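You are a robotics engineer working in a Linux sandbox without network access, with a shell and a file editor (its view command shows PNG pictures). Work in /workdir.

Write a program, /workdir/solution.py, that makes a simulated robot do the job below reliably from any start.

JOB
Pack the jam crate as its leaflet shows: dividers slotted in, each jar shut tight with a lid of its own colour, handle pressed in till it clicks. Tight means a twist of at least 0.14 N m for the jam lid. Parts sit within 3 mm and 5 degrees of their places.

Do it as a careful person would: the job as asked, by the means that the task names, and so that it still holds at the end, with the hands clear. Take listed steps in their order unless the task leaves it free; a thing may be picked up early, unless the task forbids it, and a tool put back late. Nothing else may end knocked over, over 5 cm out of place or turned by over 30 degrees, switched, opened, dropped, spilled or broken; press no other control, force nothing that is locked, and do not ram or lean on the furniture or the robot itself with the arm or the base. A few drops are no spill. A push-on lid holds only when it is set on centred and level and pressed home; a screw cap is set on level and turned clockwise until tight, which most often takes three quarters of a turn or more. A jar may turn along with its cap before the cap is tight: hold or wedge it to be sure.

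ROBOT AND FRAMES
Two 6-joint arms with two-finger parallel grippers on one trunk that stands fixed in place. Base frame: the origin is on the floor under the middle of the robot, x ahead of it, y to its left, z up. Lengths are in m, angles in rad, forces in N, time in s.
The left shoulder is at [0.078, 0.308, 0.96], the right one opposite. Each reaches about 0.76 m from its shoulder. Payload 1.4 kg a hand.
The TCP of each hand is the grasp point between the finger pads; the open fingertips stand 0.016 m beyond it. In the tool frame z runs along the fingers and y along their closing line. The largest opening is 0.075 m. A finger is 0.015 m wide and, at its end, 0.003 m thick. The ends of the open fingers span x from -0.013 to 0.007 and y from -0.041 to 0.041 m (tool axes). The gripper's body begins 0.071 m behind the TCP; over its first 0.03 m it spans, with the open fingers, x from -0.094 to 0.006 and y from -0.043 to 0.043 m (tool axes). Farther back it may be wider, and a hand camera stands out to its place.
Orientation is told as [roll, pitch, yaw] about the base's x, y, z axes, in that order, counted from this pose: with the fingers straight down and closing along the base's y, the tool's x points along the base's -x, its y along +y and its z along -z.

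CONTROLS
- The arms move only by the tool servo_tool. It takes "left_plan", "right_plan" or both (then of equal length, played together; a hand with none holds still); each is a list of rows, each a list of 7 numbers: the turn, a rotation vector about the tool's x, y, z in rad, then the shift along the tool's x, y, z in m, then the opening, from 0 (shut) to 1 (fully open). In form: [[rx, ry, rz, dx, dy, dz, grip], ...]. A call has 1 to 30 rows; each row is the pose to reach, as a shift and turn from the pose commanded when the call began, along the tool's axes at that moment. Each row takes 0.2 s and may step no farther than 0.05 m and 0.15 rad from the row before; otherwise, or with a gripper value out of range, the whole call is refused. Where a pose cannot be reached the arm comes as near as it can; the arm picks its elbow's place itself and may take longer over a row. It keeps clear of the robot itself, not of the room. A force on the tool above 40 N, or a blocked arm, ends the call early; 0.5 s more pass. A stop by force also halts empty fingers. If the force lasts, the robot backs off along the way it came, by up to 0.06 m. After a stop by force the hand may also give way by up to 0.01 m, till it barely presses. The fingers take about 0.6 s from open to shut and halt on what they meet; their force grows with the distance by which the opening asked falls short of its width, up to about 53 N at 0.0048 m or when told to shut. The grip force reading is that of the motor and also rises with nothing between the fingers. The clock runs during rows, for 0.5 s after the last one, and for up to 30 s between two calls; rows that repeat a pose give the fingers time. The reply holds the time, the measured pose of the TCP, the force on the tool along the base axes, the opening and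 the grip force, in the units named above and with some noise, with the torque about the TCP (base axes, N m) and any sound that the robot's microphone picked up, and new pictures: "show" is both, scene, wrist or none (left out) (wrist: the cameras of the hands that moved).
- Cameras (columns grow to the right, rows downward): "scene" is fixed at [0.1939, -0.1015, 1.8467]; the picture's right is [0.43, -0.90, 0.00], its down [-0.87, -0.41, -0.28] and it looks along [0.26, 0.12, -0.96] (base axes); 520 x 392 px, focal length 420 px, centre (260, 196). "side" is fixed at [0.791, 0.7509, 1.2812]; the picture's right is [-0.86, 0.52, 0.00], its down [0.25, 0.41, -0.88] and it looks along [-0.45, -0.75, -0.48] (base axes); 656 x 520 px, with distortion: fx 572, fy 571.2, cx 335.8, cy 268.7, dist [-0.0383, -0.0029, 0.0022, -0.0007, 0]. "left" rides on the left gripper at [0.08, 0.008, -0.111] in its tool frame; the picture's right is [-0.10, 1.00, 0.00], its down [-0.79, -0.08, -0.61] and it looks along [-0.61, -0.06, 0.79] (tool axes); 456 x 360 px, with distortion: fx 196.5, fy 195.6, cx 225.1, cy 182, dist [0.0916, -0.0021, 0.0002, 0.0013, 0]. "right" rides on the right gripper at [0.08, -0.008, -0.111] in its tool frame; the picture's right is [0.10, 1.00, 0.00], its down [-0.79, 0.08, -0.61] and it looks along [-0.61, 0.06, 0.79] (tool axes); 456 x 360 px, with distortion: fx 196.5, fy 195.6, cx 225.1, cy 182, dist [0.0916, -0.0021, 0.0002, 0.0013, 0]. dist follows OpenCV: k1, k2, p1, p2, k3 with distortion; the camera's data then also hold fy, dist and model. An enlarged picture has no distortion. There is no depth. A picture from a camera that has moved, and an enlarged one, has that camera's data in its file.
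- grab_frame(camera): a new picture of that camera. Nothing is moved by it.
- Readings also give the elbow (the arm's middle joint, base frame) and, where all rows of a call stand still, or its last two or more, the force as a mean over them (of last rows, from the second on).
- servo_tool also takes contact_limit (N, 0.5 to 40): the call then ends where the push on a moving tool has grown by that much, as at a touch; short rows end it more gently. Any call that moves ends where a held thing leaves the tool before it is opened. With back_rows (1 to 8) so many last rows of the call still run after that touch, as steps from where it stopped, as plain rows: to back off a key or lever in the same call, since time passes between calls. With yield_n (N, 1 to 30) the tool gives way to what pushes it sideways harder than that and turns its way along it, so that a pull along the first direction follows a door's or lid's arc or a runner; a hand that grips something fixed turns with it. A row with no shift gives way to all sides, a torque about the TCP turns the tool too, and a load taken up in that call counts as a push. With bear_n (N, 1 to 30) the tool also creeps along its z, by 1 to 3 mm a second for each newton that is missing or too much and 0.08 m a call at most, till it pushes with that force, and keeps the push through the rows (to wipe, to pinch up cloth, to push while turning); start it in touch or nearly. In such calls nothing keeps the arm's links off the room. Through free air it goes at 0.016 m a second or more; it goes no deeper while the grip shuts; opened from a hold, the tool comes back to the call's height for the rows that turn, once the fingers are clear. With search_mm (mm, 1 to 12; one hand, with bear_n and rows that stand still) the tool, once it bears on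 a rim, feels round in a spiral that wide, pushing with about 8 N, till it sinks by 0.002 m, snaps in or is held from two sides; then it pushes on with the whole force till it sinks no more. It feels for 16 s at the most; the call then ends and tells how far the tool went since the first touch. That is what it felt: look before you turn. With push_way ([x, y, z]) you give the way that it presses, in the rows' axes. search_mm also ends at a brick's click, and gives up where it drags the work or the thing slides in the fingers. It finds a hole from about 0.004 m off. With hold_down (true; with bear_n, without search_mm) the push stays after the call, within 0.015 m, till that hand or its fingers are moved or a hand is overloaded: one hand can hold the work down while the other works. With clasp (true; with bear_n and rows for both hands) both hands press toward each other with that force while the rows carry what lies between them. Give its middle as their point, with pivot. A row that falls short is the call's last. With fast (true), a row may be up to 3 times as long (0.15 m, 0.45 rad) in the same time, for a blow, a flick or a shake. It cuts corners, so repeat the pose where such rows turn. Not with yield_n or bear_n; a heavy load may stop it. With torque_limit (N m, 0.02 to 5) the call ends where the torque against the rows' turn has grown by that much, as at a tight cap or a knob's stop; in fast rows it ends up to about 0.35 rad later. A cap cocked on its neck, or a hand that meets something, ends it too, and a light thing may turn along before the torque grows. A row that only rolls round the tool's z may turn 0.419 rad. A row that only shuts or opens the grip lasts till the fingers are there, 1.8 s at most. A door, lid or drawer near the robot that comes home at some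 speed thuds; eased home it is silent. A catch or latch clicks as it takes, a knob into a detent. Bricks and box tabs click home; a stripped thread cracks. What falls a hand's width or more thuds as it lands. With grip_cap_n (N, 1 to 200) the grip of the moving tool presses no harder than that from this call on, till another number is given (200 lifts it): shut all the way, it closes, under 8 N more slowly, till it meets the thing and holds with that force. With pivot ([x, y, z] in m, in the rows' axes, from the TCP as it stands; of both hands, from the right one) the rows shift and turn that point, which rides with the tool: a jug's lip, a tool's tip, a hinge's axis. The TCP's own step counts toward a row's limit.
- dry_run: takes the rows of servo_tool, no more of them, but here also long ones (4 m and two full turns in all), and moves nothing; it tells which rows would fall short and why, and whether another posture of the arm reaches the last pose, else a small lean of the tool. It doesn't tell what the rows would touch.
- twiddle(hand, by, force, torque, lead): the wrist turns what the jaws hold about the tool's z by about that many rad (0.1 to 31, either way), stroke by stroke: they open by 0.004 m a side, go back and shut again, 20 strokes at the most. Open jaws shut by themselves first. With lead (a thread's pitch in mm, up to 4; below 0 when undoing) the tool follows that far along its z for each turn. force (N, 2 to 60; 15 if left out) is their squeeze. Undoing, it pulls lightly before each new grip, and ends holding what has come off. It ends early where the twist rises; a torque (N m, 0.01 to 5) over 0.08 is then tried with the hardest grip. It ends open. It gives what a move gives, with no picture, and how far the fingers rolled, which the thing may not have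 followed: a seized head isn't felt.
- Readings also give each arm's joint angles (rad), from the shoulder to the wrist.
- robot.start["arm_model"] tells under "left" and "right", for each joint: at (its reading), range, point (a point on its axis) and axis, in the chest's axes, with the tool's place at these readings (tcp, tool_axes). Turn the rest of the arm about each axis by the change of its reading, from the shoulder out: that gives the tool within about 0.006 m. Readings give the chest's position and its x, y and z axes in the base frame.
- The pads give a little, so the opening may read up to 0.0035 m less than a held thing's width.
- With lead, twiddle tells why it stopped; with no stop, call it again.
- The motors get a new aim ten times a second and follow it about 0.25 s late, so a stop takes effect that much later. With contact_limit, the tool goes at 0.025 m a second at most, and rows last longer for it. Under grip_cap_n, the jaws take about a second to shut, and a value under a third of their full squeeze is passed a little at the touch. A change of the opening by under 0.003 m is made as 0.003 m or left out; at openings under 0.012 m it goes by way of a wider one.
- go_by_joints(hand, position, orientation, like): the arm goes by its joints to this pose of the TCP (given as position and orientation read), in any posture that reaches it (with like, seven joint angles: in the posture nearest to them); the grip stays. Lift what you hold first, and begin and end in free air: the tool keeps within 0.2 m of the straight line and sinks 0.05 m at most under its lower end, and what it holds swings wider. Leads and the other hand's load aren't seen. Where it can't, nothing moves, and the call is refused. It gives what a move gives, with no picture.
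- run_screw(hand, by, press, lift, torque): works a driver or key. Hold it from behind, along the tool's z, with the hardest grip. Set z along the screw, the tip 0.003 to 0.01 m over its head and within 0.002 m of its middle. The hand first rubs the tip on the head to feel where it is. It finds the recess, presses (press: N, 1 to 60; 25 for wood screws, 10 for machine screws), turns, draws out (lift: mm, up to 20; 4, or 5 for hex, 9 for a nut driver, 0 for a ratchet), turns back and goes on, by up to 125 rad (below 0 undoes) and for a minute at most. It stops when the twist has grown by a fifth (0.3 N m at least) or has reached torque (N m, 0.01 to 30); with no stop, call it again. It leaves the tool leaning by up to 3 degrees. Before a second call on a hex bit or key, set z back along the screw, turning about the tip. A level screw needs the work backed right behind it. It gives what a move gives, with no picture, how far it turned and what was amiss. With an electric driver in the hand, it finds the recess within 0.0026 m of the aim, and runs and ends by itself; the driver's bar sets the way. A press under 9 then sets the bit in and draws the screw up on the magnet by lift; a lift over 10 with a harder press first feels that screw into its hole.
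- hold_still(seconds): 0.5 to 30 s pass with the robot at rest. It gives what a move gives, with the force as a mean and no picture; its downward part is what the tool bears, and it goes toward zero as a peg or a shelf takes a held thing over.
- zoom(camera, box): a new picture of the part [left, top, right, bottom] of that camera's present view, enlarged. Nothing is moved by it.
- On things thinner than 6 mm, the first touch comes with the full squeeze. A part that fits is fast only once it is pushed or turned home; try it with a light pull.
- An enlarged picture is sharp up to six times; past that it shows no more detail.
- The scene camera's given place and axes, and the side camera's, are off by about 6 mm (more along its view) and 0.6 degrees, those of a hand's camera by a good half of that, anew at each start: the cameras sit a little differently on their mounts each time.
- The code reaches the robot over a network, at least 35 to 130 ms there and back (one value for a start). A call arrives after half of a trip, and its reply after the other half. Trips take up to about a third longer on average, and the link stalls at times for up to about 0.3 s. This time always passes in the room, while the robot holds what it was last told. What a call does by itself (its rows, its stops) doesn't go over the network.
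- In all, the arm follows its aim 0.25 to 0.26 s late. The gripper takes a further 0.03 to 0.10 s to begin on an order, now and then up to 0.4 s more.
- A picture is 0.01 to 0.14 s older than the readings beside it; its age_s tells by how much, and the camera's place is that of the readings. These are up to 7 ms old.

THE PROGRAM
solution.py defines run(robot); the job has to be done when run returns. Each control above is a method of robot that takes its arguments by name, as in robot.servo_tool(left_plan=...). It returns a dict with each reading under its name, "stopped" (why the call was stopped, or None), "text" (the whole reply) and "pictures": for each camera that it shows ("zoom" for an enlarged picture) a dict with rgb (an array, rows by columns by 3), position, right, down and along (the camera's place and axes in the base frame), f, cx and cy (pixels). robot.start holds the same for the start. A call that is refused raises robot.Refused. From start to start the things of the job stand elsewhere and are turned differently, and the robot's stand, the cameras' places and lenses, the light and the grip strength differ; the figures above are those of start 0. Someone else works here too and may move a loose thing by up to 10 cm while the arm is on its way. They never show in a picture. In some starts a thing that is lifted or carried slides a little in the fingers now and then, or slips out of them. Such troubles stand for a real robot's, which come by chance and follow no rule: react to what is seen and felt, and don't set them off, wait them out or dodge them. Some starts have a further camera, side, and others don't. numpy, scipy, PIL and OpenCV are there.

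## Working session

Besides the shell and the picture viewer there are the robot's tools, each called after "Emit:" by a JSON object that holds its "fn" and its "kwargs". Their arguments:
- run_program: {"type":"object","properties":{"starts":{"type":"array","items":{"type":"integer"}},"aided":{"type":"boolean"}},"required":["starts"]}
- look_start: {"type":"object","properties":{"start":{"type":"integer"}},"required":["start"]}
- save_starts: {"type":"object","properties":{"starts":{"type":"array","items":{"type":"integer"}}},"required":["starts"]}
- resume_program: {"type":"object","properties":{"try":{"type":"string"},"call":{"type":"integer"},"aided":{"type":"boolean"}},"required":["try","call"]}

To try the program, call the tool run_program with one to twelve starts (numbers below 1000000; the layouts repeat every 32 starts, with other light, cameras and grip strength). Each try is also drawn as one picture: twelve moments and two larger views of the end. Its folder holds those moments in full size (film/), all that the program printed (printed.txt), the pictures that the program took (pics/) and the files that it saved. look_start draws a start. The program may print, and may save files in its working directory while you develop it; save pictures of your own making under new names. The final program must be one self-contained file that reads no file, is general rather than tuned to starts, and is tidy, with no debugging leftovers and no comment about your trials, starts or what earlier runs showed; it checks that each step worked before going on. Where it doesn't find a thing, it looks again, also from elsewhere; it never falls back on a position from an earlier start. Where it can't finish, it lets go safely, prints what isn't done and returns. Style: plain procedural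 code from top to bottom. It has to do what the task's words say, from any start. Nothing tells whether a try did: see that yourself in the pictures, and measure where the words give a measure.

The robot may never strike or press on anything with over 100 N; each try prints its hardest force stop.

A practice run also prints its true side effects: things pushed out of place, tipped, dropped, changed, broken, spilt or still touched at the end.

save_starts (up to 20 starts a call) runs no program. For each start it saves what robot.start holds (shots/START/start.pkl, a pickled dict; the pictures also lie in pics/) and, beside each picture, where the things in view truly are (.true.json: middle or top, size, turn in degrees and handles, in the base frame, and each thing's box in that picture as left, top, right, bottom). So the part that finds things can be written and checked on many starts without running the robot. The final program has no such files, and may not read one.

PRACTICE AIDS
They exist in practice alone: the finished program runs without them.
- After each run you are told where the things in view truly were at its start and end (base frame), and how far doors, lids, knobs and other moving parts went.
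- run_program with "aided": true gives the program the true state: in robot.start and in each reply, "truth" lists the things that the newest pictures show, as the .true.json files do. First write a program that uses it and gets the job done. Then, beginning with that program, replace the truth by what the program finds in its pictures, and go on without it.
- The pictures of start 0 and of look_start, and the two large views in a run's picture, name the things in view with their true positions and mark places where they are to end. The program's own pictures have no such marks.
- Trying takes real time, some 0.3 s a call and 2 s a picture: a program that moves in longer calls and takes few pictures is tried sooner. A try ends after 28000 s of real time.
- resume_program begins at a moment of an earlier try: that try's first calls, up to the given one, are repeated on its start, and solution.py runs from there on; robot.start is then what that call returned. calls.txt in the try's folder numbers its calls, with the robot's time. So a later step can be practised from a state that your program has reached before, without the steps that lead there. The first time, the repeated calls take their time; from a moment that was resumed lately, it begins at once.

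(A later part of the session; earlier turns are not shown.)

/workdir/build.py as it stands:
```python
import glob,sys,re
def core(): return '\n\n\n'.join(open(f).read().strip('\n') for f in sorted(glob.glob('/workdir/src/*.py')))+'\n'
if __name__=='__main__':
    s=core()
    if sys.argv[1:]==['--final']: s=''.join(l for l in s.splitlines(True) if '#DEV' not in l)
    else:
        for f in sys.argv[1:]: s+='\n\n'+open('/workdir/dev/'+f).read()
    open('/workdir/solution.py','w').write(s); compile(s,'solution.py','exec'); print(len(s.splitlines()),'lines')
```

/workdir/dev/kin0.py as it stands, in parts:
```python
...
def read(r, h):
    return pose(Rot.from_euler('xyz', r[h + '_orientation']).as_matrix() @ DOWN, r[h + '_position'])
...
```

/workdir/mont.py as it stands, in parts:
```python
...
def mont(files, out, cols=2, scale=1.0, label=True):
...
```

```bash
cd /workdir; python3 - <<'E'
import glob,cv2
from mont import mont
fs=[glob.glob(d+'/film/11_*.png')[0] for d in sorted(glob.glob('runs/04[56]_start*'))]
mont([cv2.imread(f)[:,55:585] for f in fs],'v/end046.png',6,0.6)
E
cat src/d_fit.py src/e_arm.py src/f_filter.py
```

```text
# ---------------------------------------------------------------- fitting a model's edges to a picture

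def project(view, points):
    """Pixel places of points given in the camera's frame."""
    return points[..., :2] / np.maximum(points[..., 2:], 1e-4) * view["f"] + view["centre"]


def sample(image, places):
    places = places.astype(np.float32)
    return cv2.remap(image, places[..., 0], places[..., 1], cv2.INTER_LINEAR, borderMode=cv2.BORDER_REPLICATE)


def visible_edges(view, model, placed, others):
    """The edge points of a model that show, each with the change of colour expected across it.

    placed is the model's pose in the camera's frame, others lists (model, pose) of the things around.
    """
    eye = inverse(placed)[:3, 3]
    ray = model["point"] - eye
    front, back = (ray * model["first"]).sum(1) < 0, (ray * model["second"]).sum(1) < 0
    outline = (front != back) & ~model["hollow"]
    weight = np.where(outline, model["weight"], model["crease"]) * (front | back)
    points = carry(placed, model["point"])
    places = project(view, points)
    inside = ((places > 4) & (places < np.array(view["image"].shape[1::-1]) - 5)).all(1)
    centres, radii = view["arms"][:, None, :3], view["arms"][:, 3:]
    behind_arms = (np.linalg.norm(np.cross(centres, unit(points)), axis=2) < radii + 4 * MM).any(0)
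    index = np.flatnonzero((weight > 0) & inside & ~behind_arms & (points[:, 2] > 0.02))
    outward = unit(model["first"] + model["second"])[index]
    behind = np.tile(np.log(np.add(MAT, 15.0)), (len(index), 1))
    nearest = np.full(len(index), np.inf)
    seen = np.ones(len(index), bool)
    probe = carry(placed, model["point"][index] + 0.3 * MM * outward)
    for thing, where in [(model, placed)] + others:
        to_thing = inverse(where)
        for part in thing["solids"]:
            box = project(view, carry(where, part["corners"]))
            near = np.flatnonzero(((places[index] > box.min(0) - 6) & (places[index] < box.max(0) + 6)).all(1))
            if not part["opaque"] or not len(near):
                continue
            for offset in [0.0] if thing is model else [0.0, 1.5 * MM, -1.5 * MM]:
                rays = (probe[near] + offset * outward[near] @ placed[:3, :3].T) @ where[:3, :3]
                enter, leave = ray_span(part, to_thing[:3, 3], rays)
                hit = (enter < leave) & (leave > 0)
                seen[near] &= ~(hit & (enter < (0.993 if thing is model else 0.97)))
                closer = near[hit & (enter < nearest[near]) & (offset == 0)]
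                nearest[closer], behind[closer] = enter[np.searchsorted(near, closer)], part["colour"][0]
    contrast = (behind - model["colour"][index]) * outline[index, None]
    contrast = contrast - 0.7 * contrast.mean(1, keepdims=True)
    signed = np.linalg.norm(contrast, axis=1) > 0.2
    weight = np.where(signed, weight[index], np.minimum(weight[index], 0.5))
    return index[seen], (unit(contrast) * signed[:, None])[seen], weight[seen]


def edge_candidates(view, places, normals, cues, reach):
    """Offsets (px) and strengths of the likeliest picture edges along each normal."""
    steps = np.arange(-reach - 2, reach + 3)
    across = places[:, None] + steps[:, None] * normals[:, None]
    sideways = 1.5 * normals[:, None, ::-1] * [-1, 1]
    strips = [sample(view["image"], across + k * sideways) for k in (-1, 0, 1)]
    profile = sum(strips) / 3
    slope = np.linalg.norm(profile[:, 2:] - profile[:, :-2], axis=2)
    before, here, after = slope[:, :-2], slope[:, 1:-1], slope[:, 2:]
    askew = np.linalg.norm(strips[2] - strips[0], axis=2)[:, 2:-2]
    jump = np.log((profile[:, 4:] + 15) / (profile[:, :-4] + 15))
    strength = np.where(cues.any(1)[:, None], (jump * cues[:, None]).sum(2) / 0.16, np.linalg.norm(jump, axis=2) / 0.25)
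    strength = np.tanh(strength - 0.2) * ((here >= before) & (here > after) & (here > askew) & (here > 4))
    offsets = steps[2:-2] + 0.5 * (before - after) / np.minimum(before - 2 * here + after, -1e-6)
    best = np.argsort(-strength, axis=1)[:, :3 + reach // 8]
    return np.take_along_axis(offsets, best, 1), np.take_along_axis(strength, best, 1).clip(0)


def edge_equations(view, model, placed, index):
    """Pixel places and outward normals of edge points, and how a twist of the model moves them."""
    points = model["point"][index]
    seen = carry(placed, points)
    places = project(view, seen)
    tangent = unit(project(view, carry(placed, points + 1e-4 * model["tangent"][index])) - places)
    normals = tangent[:, ::-1] * [-1, 1]
    pull = np.c_[normals, -(normals * seen[:, :2]).sum(1) / seen[:, 2]] * view["f"] / seen[:, 2:] @ placed[:3, :3]
    sign = np.where((pull * (model["first"] + model["second"])[index]).sum(1) < 0, -1.0, 1.0)[:, None]
    return places, normals * sign, np.c_[np.cross(points, pull), pull] * sign


def best_match(rows, offsets, strengths, trust, starts, widths, origin):
    """Robust least squares from many starts at once; origin is where the prior is centred."""
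    states = starts
    for width in widths:
        error = offsets - (states @ rows.T)[..., None]
        match = strengths * np.exp(-0.5 * (error / width) ** 2)
        chosen = match.argmax(2)[..., None]
        weights = np.take_along_axis(match, chosen, 2)[..., 0] * trust
        error = np.take_along_axis(error, chosen, 2)[..., 0]
        scores = weights.sum(1) - 0.5 * ((states - origin) ** 2).sum(1)
        weighted = rows.T * (weights / max(1.0, width / 2) ** 2)[:, None]
        information = weighted @ rows
        pull = weighted @ error[..., None] - (states - origin)[..., None]
        states = states + np.linalg.solve(information + np.eye(6), pull)[..., 0]
    best = scores.argmax()
    return states[best], information[best], weights[best]


def fit_model(view, model, placed, covariance, others):
    """Fits a model whose pose in the camera's frame is known up to a twist of that covariance.

    Returns the twist found, its information matrix and the share of the edges that agree with it.
    """
    values, vectors = np.linalg.eigh(covariance)
    basis = vectors * np.sqrt(values.clip(1e-12))
    random = np.random.default_rng(0)
    state = np.zeros(6)
    for scatter in (1.0, 0.4, 0.1, 0.0):
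        now = placed @ from_twist(basis @ state)
        index, cues, weight = visible_edges(view, model, now, others)
        if len(index) < 8:
            return np.zeros(6), np.zeros((6, 6)), 0.0
        places, normals, rows = edge_equations(view, model, now, index)
        rows = rows @ basis
        doubt = scatter * np.percentile(np.linalg.norm(rows, axis=1), 80)
        offsets, strengths = edge_candidates(view, places, normals, cues, int(min(4 + 3 * doubt, 70)))
        fine = max(1.0, 0.25 * MM * view["f"] / np.median(carry(now, model["point"][index])[:, 2]))
        starts = random.normal(size=(int(min(1 + 25 * doubt, 160)), 6)) * scatter
        starts[0] = 0
        widths = np.geomspace(max(fine, doubt / 2.5), fine * (1 + scatter), 9)
        trust = weight / fine ** 2 * min(0.5, 50 / weight.sum())
        step, information, agreed = best_match(rows, offsets, strengths, trust, starts, widths, -state)
        state = state + step
    to_state = np.linalg.inv(basis)
    return basis @ state, to_state.T @ information @ to_state, agreed.sum() / trust.sum()




# ---------------------------------------------------------------- the arms' kinematics

ARM_FOOT = {"left": shift(0.06, 0.3, 0.96), "right": shift(0.06, -0.3, 0.96)}
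JOINT_POINTS = np.array([[0, 0, 0], [0.02, 0, 0], [0.02, 0, 0.264],
                         [0.265, 0, 0.324], [0.265, 0, 0.25], [0.265, 0, 0.25]])
JOINT_AXES = np.eye(3)[[2, 1, 1, 1, 0, 2]]
WRIST_TO_TCP = np.array([0.044, 0, 0.1663])
PAD = np.array([-1, 0, 9]) * MM  # midway between the finger pads
HAND_BALLS = np.array([(x, y, -78, 11) for x in (-83, -64, -44, -24, -5) for y in (-26, 0, 26)]
                      + [(x, y, z, 4) for x in range(-90, 3, 7) for y in (-39, 39) for z in (-75, -82)]
                      + [(-44, 0, -105, 32), (-80, 0, -100, 16), (-44, 0, -140, 36), (-44, 0, -175, 45)]
                      + [(-44, 0, -215, 45), (5, 0, -120, 12), (28, 0, -120, 12), (50, 0, -120, 12)]
                      + [(85, 0, -118, 22)]) * MM  # x, y, z, radius
FOREARM_END = np.array([-44, 0, -250]) * MM
JOINT_LOW = np.array([-2.5, -1.54, -1.33, -3.1, -1.53, -2.06])
JOINT_HIGH = np.array([2.5, 2.06, 1.48, -0.035, 1.53, 2.06])
BACKLASH = np.array([0.137, 0, 0, 0, 0.07, 0]) * DEG  # either way; gravity takes it up in the other joints


def arm_pose(joints):
    """The tool's pose over the arm's foot, for one set of joint angles or many."""
    frame = np.eye(4)
    for angle, point, axis in zip(joints.T, JOINT_POINTS, JOINT_AXES):
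        rotation = turn(np.multiply.outer(angle, axis))
        frame = frame @ pose(rotation, point - rotation @ point)
    return frame @ pose(FINGERS_DOWN, JOINT_POINTS[5] + FINGERS_DOWN @ WRIST_TO_TCP)


def arm_jacobian(joints):
    """The tool's pose, and the twist that each joint gives it."""
    tools = arm_pose(joints + 1e-5 * np.eye(7, 6, -1))
    return tools[0], to_twist(inverse(tools[0]) @ tools[1:]).T / 1e-5


def arm_joints(tools):
    """Joint angles for one tool pose or many; out of reach, the elbow's angle passes its limit."""
    wrist = tools[..., :3, 3] - tools[..., :3, :3] @ WRIST_TO_TCP
    swing = np.arctan2(wrist[..., 1], wrist[..., 0])
    local = np.swapaxes(turn(swing[..., None] * UP), -1, -2) @ tools[..., :3, :3] @ FINGERS_DOWN
    lean = np.arctan2(local[..., 0, 2], local[..., 2, 2])
    roll = -np.arcsin(local[..., 1, 2].clip(-1, 1))
    spin = np.arctan2(local[..., 1, 0], local[..., 1, 1])
    upper, fore, drop = np.linalg.norm(np.diff(JOINT_POINTS[1:5], axis=0), axis=1)
    out = np.hypot(wrist[..., 0], wrist[..., 1]) + drop * np.sin(lean) - JOINT_POINTS[1, 0]
    high = wrist[..., 2] + drop * np.cos(lean)
    cosine = (out ** 2 + high ** 2 - upper ** 2 - fore ** 2) / (2 * upper * fore)
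    bend = np.arccos(cosine.clip(-1, 1)) - np.maximum(cosine - 1, 0)
    shoulder = np.arctan2(out, high) - np.arctan2(fore * np.sin(bend), upper + fore * np.cos(bend))
    elbow = bend - np.arctan2(*(JOINT_POINTS[3] - JOINT_POINTS[2])[::2])
    return np.stack([swing, shoulder, elbow, lean - shoulder - elbow, roll, spin], -1)
# ---------------------------------------------------------------- what is known: a tree of frames under one filter

frames = {}  # for each frame its parent, its pose there (an arm: its joints) and its slot in the covariance
models = {}  # the shapes of the things whose place is known
readings = {}  # the robot's latest reply
notes = {}  # how far the job has got, and the maps of the table
covariance = np.zeros((6 * 34, 6 * 34))
HAND_DRIFT = np.array([0.4 * DEG, 0.5 * DEG, 0.3 * DEG, 2 * MM, 2 * MM, 2 * MM])


def spread(tilt, yaw, level, height):
    """Standard deviations of a pose, from degrees and mm."""
    return np.array([tilt * DEG, tilt * DEG, yaw * DEG, level * MM, level * MM, height * MM])


def locate(name):
    """A frame's pose in the base frame, and the twist that each of the filter's states gives it."""
    if name is None:
        return np.eye(4), np.zeros((6, len(covariance)))
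    frame = frames[name]
    above, effect = locate(frame["parent"])
    local, own = arm_jacobian(frame["read"] + frame["offsets"]) if "offsets" in frame else (frame["pose"], np.eye(6))
    effect = adjoint(inverse(local)) @ effect
    effect[:, frame["slot"]] = own
    return above @ local, effect


def relative(name, base):
    """Like locate, in the frame of base."""
    (matrix, effect), (base_matrix, base_effect) = locate(name), locate(base)
    matrix = inverse(base_matrix) @ matrix
    return matrix, effect - adjoint(inverse(matrix)) @ base_effect


def place(name, base=None):
    return relative(name, base)[0]


def loosen(name, doubt):
    """Lets a frame have moved by about this twist, along the base axes or, for a held part, those of the pads."""
    slot, parent = frames[name]["slot"], frames[name]["parent"]
    axes = np.kron(np.eye(2), place(name)[:3, :3].T)
    if parent in HANDS and name in models:
        axes = adjoint(place(parent, name) @ shift(*PAD))
    covariance[slot, slot] += axes * doubt ** 2 @ axes.T


def set_frame(name, parent, local, doubt):
    """Starts the estimate of a frame afresh."""
    frame = frames.setdefault(name, {"slot": slice(6 * len(frames), 6 * len(frames) + 6)})
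    frame.update(parent=parent, pose=local)
    covariance[frame["slot"]] = covariance[:, frame["slot"]] = 0
    loosen(name, doubt)


def attach(name, parent):
    """From now on the frame rides with another parent."""
    local, effect = relative(name, parent)
    frames[name].update(parent=parent, pose=local)
    covariance[frames[name]["slot"]] = effect @ covariance
    covariance[:, frames[name]["slot"]] = covariance @ effect.T


def lay_down(name, parent, local, doubt):
    """A frame comes to rest on a level support: only the errors of its level place and its yaw carry over."""
    attach(name, parent)
    frames[name]["pose"] = local
    slot, axes = frames[name]["slot"], np.kron(np.eye(2), place(name)[:3, :3].T)
    level = axes * (0, 0, 1, 1, 1, 0) @ axes.T
    covariance[slot] = level @ covariance[slot]
    covariance[:, slot] = covariance[:, slot] @ level.T
    loosen(name, doubt)


def correct(effect, information, pull, final=True):
    """Takes in a measured twist, given as its information matrix and that matrix times the twist."""
    shared = covariance @ effect.T
    gain = shared @ np.linalg.inv(np.eye(len(effect)) + information @ effect @ shared)
    change = gain @ pull
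    for frame in frames.values():
        if "offsets" in frame:
            frame["offsets"] = frame["offsets"] + change[frame["slot"]]
        else:
            frame["pose"] = frame["pose"] @ from_twist(change[frame["slot"]])
    if final:
        covariance[:] -= gain @ information @ shared.T
        covariance[:] = (covariance + covariance.T) / 2


def on_table():
    return [name for name in models if frames[name]["parent"] is None]


def riding_on(parent):
    return [name for name in models if frames[name]["parent"] == parent]


def root_of(name):
    """The thing on the table that a part stands in, or the part itself."""
    return name if frames[name]["parent"] is None else root_of(frames[name]["parent"])


def note_tool(hand, tool):
    """Takes in a tool pose as the motors read it; the links trail them, and the hand's error changes on the way."""
    arm, frame = frames[hand + " joints"], frames[hand]
    joints = arm_joints(inverse(ARM_FOOT[hand]) @ tool)
    kept = np.exp(-0.5 * np.linalg.norm(joints - arm["read"]))
    trail = np.clip(arm["trail"] + arm["read"] - joints, -BACKLASH, BACKLASH)
    arm.update(read=joints, offsets=arm["offsets"] + trail - arm["trail"], trail=trail)
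    frame["pose"] = from_twist(kept * to_twist(frame["pose"]))
    covariance[frame["slot"]] *= kept
    covariance[:, frame["slot"]] *= kept
    covariance[frame["slot"], frame["slot"]] += np.diag((1 - kept ** 2) * HAND_DRIFT ** 2)


def read_tool(reply, hand):
    rotation = Rotation.from_euler("xyz", reply[hand + "_orientation"]).as_matrix()
    return pose(rotation @ FINGERS_DOWN, reply[hand + "_position"])


def note(reply):
    """Takes in the readings of a move and hands the reply on."""
    readings.update(reply)
    for hand in HANDS:
        note_tool(hand, read_tool(reply, hand))
    return reply


def camera_pose(picture):
    left, _, right = np.linalg.svd(np.transpose([picture[axis] for axis in ("right", "down", "along")]))
    return pose(left @ right, picture["position"])


def set_up_frames(start):
    """Enters the arms and the cameras, each where the robot says it is."""
    for table in (frames, models, readings, notes):
        table.clear()
    readings.update(start)
    notes.update({hand + " opening": start[hand + "_grip_width"] for hand in HANDS})
    notes.update(racked=list(RACK_PLACES), slotted={}, done=[], moved=[], calibrated=False, labels={}, turned={},
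                 tints={}, failed={hand: [] for hand in HANDS}, purple_end=np.array([1, -1, 0]))
    for camera, picture in start["pictures"].items():
        if camera in HANDS:
            tool = read_tool(start, camera)
            mount = inverse(tool) @ camera_pose(picture)
            set_frame(camera + " foot", None, ARM_FOOT[camera], spread(1.5, 1.5, 6, 6))
            set_frame(camera + " joints", camera + " foot", np.eye(4), np.full(6, 2.5 * DEG))
            joints = arm_joints(inverse(ARM_FOOT[camera]) @ tool)
            frames[camera + " joints"].update(read=joints, offsets=np.zeros(6), trail=np.zeros(6))
            set_frame(camera, camera + " joints", np.eye(4), HAND_DRIFT)
            set_frame(camera + " camera", camera, mount, spread(0.3, 0.3, 3, 3))
            frames[camera + " camera"].update(mount=mount, lens=picture)
        else:
            set_frame(camera + " camera", None, camera_pose(picture), spread(0.6, 0.6, 6, 12))
            frames[camera + " camera"].update(lens=picture)
```

View /workdir/v/end046.png

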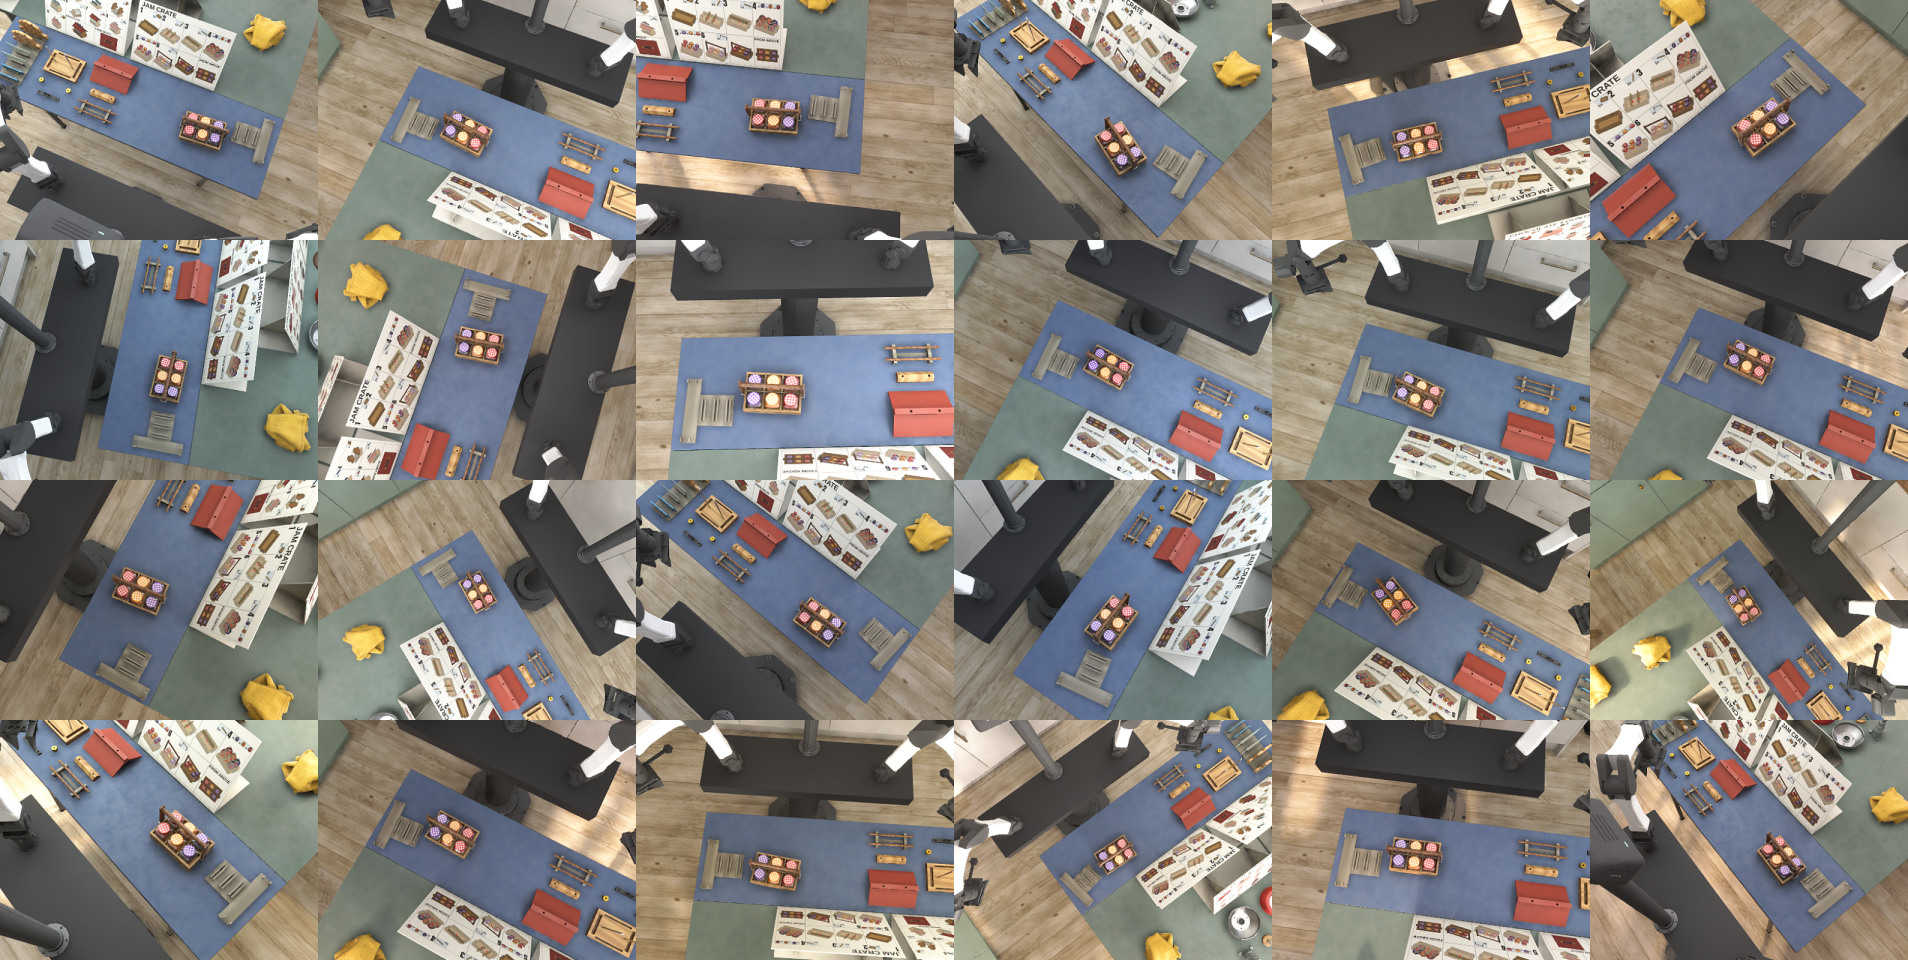

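```bash
cd /workdir; awk -F'[][ ]' '$2>=1 && $2<=150' runs/046_start2034/trace.txt | grep -E "MISSING|pattern|tint|lid|PLAN|SETB" | cut -c1-150 | head -70
```

```text
[6 6s] tint jar orange 1 [41.1 34.6]
[7 6s] tint jar orange 2 [48.8 31.2]
[8 6s] tint jar red 1 [41.1  3.1]
[9 6s] tint jar red 2 [37.1  3.9]
[10 6s] tint jar purple 1 [-11.1  11.4]
[11 6s] tint jar purple 2 [108.8   4.1]
[12 6s] tint jar purple 2 [111.8   3.7]
[13 6s] tint jar purple 2 [110.9   3.7]
[14 6s] tint jar purple 2 [110.6   4.1]
[15 6s] tint jar purple 2 [110.5   3.7]
[16 6s] tint jar purple 2 [104.9   2.6]
[17 6s] tint jar purple 2 [110.2   3.9]
[18 6s] tint jar purple 2 [75.  -1.2]
[19 6s] tint jar purple 2 [74.5  0.7]
[20 6s] tint jar purple 2 [74.5 -2.6]
[21 6s] tint jar purple 2 [12.4 51.9]
[22 6s] tint jar purple 2 [11.7 50.9]
[23 6s] tint jar purple 2 [11.6 50.6]
[24 6s] pattern 0.31
[24 6s] tint lid purple 1 [ 31.2 -62.2]
[24 6s] fit scene lid purple 1 q 0.35 n 84 moved [ 0.6  0.3 -0.  -0.5 -0.7 -2.6] other 0.35 
[25 6s] pattern 0.19
[25 6s] tint lid purple 2 [ 30.3 -59.3]
[25 6s] fit scene lid purple 2 q 0.53 n 84 moved [-0.4  0.7  0.  -4.3 -2.5  3.9] other 0.54 
[26 6s] pattern 0.08
[27 6s] pattern 0.20
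[27 6s] tint lid orange 1 [10.8 48.9]
[27 6s] fit scene lid orange 1 q 0.70 n 84 moved [-0.6  0.8  0.  -3.  -2.9  5.2] other 0.70 
[28 6s] pattern 0.45
[28 6s] tint lid red 1 [110.4   4.1]
[28 6s] fit scene lid red 1 q 0.64 n 84 moved [-0.4  1.   0.  -1.4 -3.1  0.4] other 0.64 
[29 6s] pattern 0.26
[29 6s] tint lid red 2 [75.2  2.7]
[29 6s] fit scene lid red 2 q 0.75 n 84 moved [-0.9  0.7  0.1 -4.3 -3.5  4.1] other 0.75 
[30 6s] pattern 0.01
[31 6s] pattern 0.38
[31 6s] tint lid orange 2 [ 7.4 10.4]
[32 6s] pattern 0.02
[33 6s] pattern 0.01
[34 6s] pattern 0.12
[34 6s] tint lid orange 2 [39.6 61.6]
[35 6s] pattern 0.01
[36 6s] pattern 0.01
[37 6s] pattern 0.36
[37 6s] tint lid orange 2 [38.6 33.7]
[38 6s] pattern 0.19
[38 6s] tint lid orange 2 [ 9.7 18.2]
[39 6s] pattern 0.44
[39 6s] tint lid orange 2 [36.7 30.3]
[40 6s] pattern 0.01
[41 6s] pattern 0.01
[71 62s] fit scene lid purple 1 q 0.33 n 84 moved [ 0.1  0.  -0.   0.5  0.2 -2.5] other 0.32 
[72 62s] fit scene lid purple 2 q 0.53 n 84 moved [-0.2  0.7  0.  -0.8 -1.   2.7] other 0.54 
[73 62s] fit scene lid orange 1 q 0.71 n 84 moved [-0.5  0.5  0.  -0.7 -0.7  3.3] other 0.71 
[74 62s] fit scene lid red 1 q 0.63 n 84 moved [-0.3  0.9  0.  -0.   0.  -0.7] other 0.64 
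[75 62s] fit scene lid red 2 q 0.72 n 84 moved [-0.9  0.7  0.  -0.6 -0.8  2.5] other 0.73 
[77 62s] tint jar purple 2 [20.9 36. ]
[78 62s] tint jar purple 2 [-16.4 -24.9]
[79 62s] tint jar purple 2 [13.6 -1.2]
[80 62s] pattern 0.10
[81 62s] pattern 0.01
[82 62s] pattern 0.01
[83 62s] pattern 0.01
[84 62s] pattern 0.01
[85 62s] pattern 0.01
[86 62s] pattern 0.13
[86 62s] tint lid orange 2 [39.4 62.5]
[87 62s] pattern 0.21
[87 62s] tint lid orange 2 [12.4 20.5]
[88 62s] pattern 0.44
```

```bash
cd /workdir; cp -r src bak/src_046; python3 build.py --final; awk 'length>120' solution.py | wc -l; grep -n -E "say\(|checkpoint|Traced|open\(|pickle|truth|DEV|imwrite|\btw\(" solution.py; python3 -m pyflakes solution.py 2>&1 | head; python3 - <<'E'
import ast,re,builtins
s=open('/workdir/solution.py').read(); t=ast.parse(s)
top=[n.name for n in t.body if isinstance(n,ast.FunctionDef)]
for n in t.body:
    if isinstance(n,ast.Assign):
        top+=[x.id for tg in n.targets for x in ast.walk(tg) if isinstance(x,ast.Name)]
print('unused:',[n for n in top if len(re.findall(r'\b'+n+r'\b',s))<2], 'twice:',{n for n in top if top.count(n)>1})
for f in t.body:
    if isinstance(f,ast.FunctionDef):
        loads={x.id for x in ast.walk(f) if isinstance(x,ast.Name) and isinstance(x.ctx,ast.Load)}
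        stores={x.id for x in ast.walk(f) if isinstance(x,ast.Name) and isinstance(x.ctx,ast.Store)}|{a.arg for a in f.args.args}
        if stores-loads-{'_'}: print(f.name,stores-loads-{'_'})
E
grep -n "#" solution.py | grep -v -e "-----" | sed -E 's/^([0-9]+):.*(#.*)$/\1 \2/'
```

```text
1949 lines
0
python3.13: No module named pyflakes
unused: ['run'] twice: set()
202 # heights in the crate
449 # midway between the finger pads
454 # x, y, z, radius
458 # either way; gravity takes it up in the other joints
496 # for each frame its parent, its pose there (an arm: its joints) and its slot in the covariance
497 # the shapes of the things whose place is known
498 # the robot's latest reply
499 # how far the job has got, and the maps of the table
653 # the share of a model's edges that must show
737 # a held divider shows only its edge
1000 # z, thickness, back's x
1001 # N m per rad
1003 # the slab that carries the arms, with a margin
1004 # how far back and at what pitch to look
1006 # along the mat's far edge from its right end; set-back per height
1213 # A task names a part, the base that it is to go onto (None: the table) and its possible homes there. At the height
1214 # entry over a home the part first meets the base, and after its way in the base guides it.
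1215 # A plan adds a hand, a grasp and their cost.
1218 # below zero for jars and lids only: that keeps the camera off the slab
1247 # clear of a jar's shoulder
1445 # How far a part may move unseen: on the table, as the fingers shut, between the pads, and in the rack.
1580 # high up and far out the joints stick longer
1607 # a hand's own camera can't tell how the legs lean
1656 # N m over the usual reading: 0.14 with ample room for the joints' friction
1657 # a lid that binds sooner sits askew
1658 # how far a jar can turn in its cell, either way
1756 # x and yaw in the crate
1760 # what may be spent on one part: a step costs 1, a setback 3
```

```bash
cd /workdir; cp solution.py bak/final_047.py; md5sum solution.py
```

```text
30474aa31560309269028d060507fc20  solution.py
```

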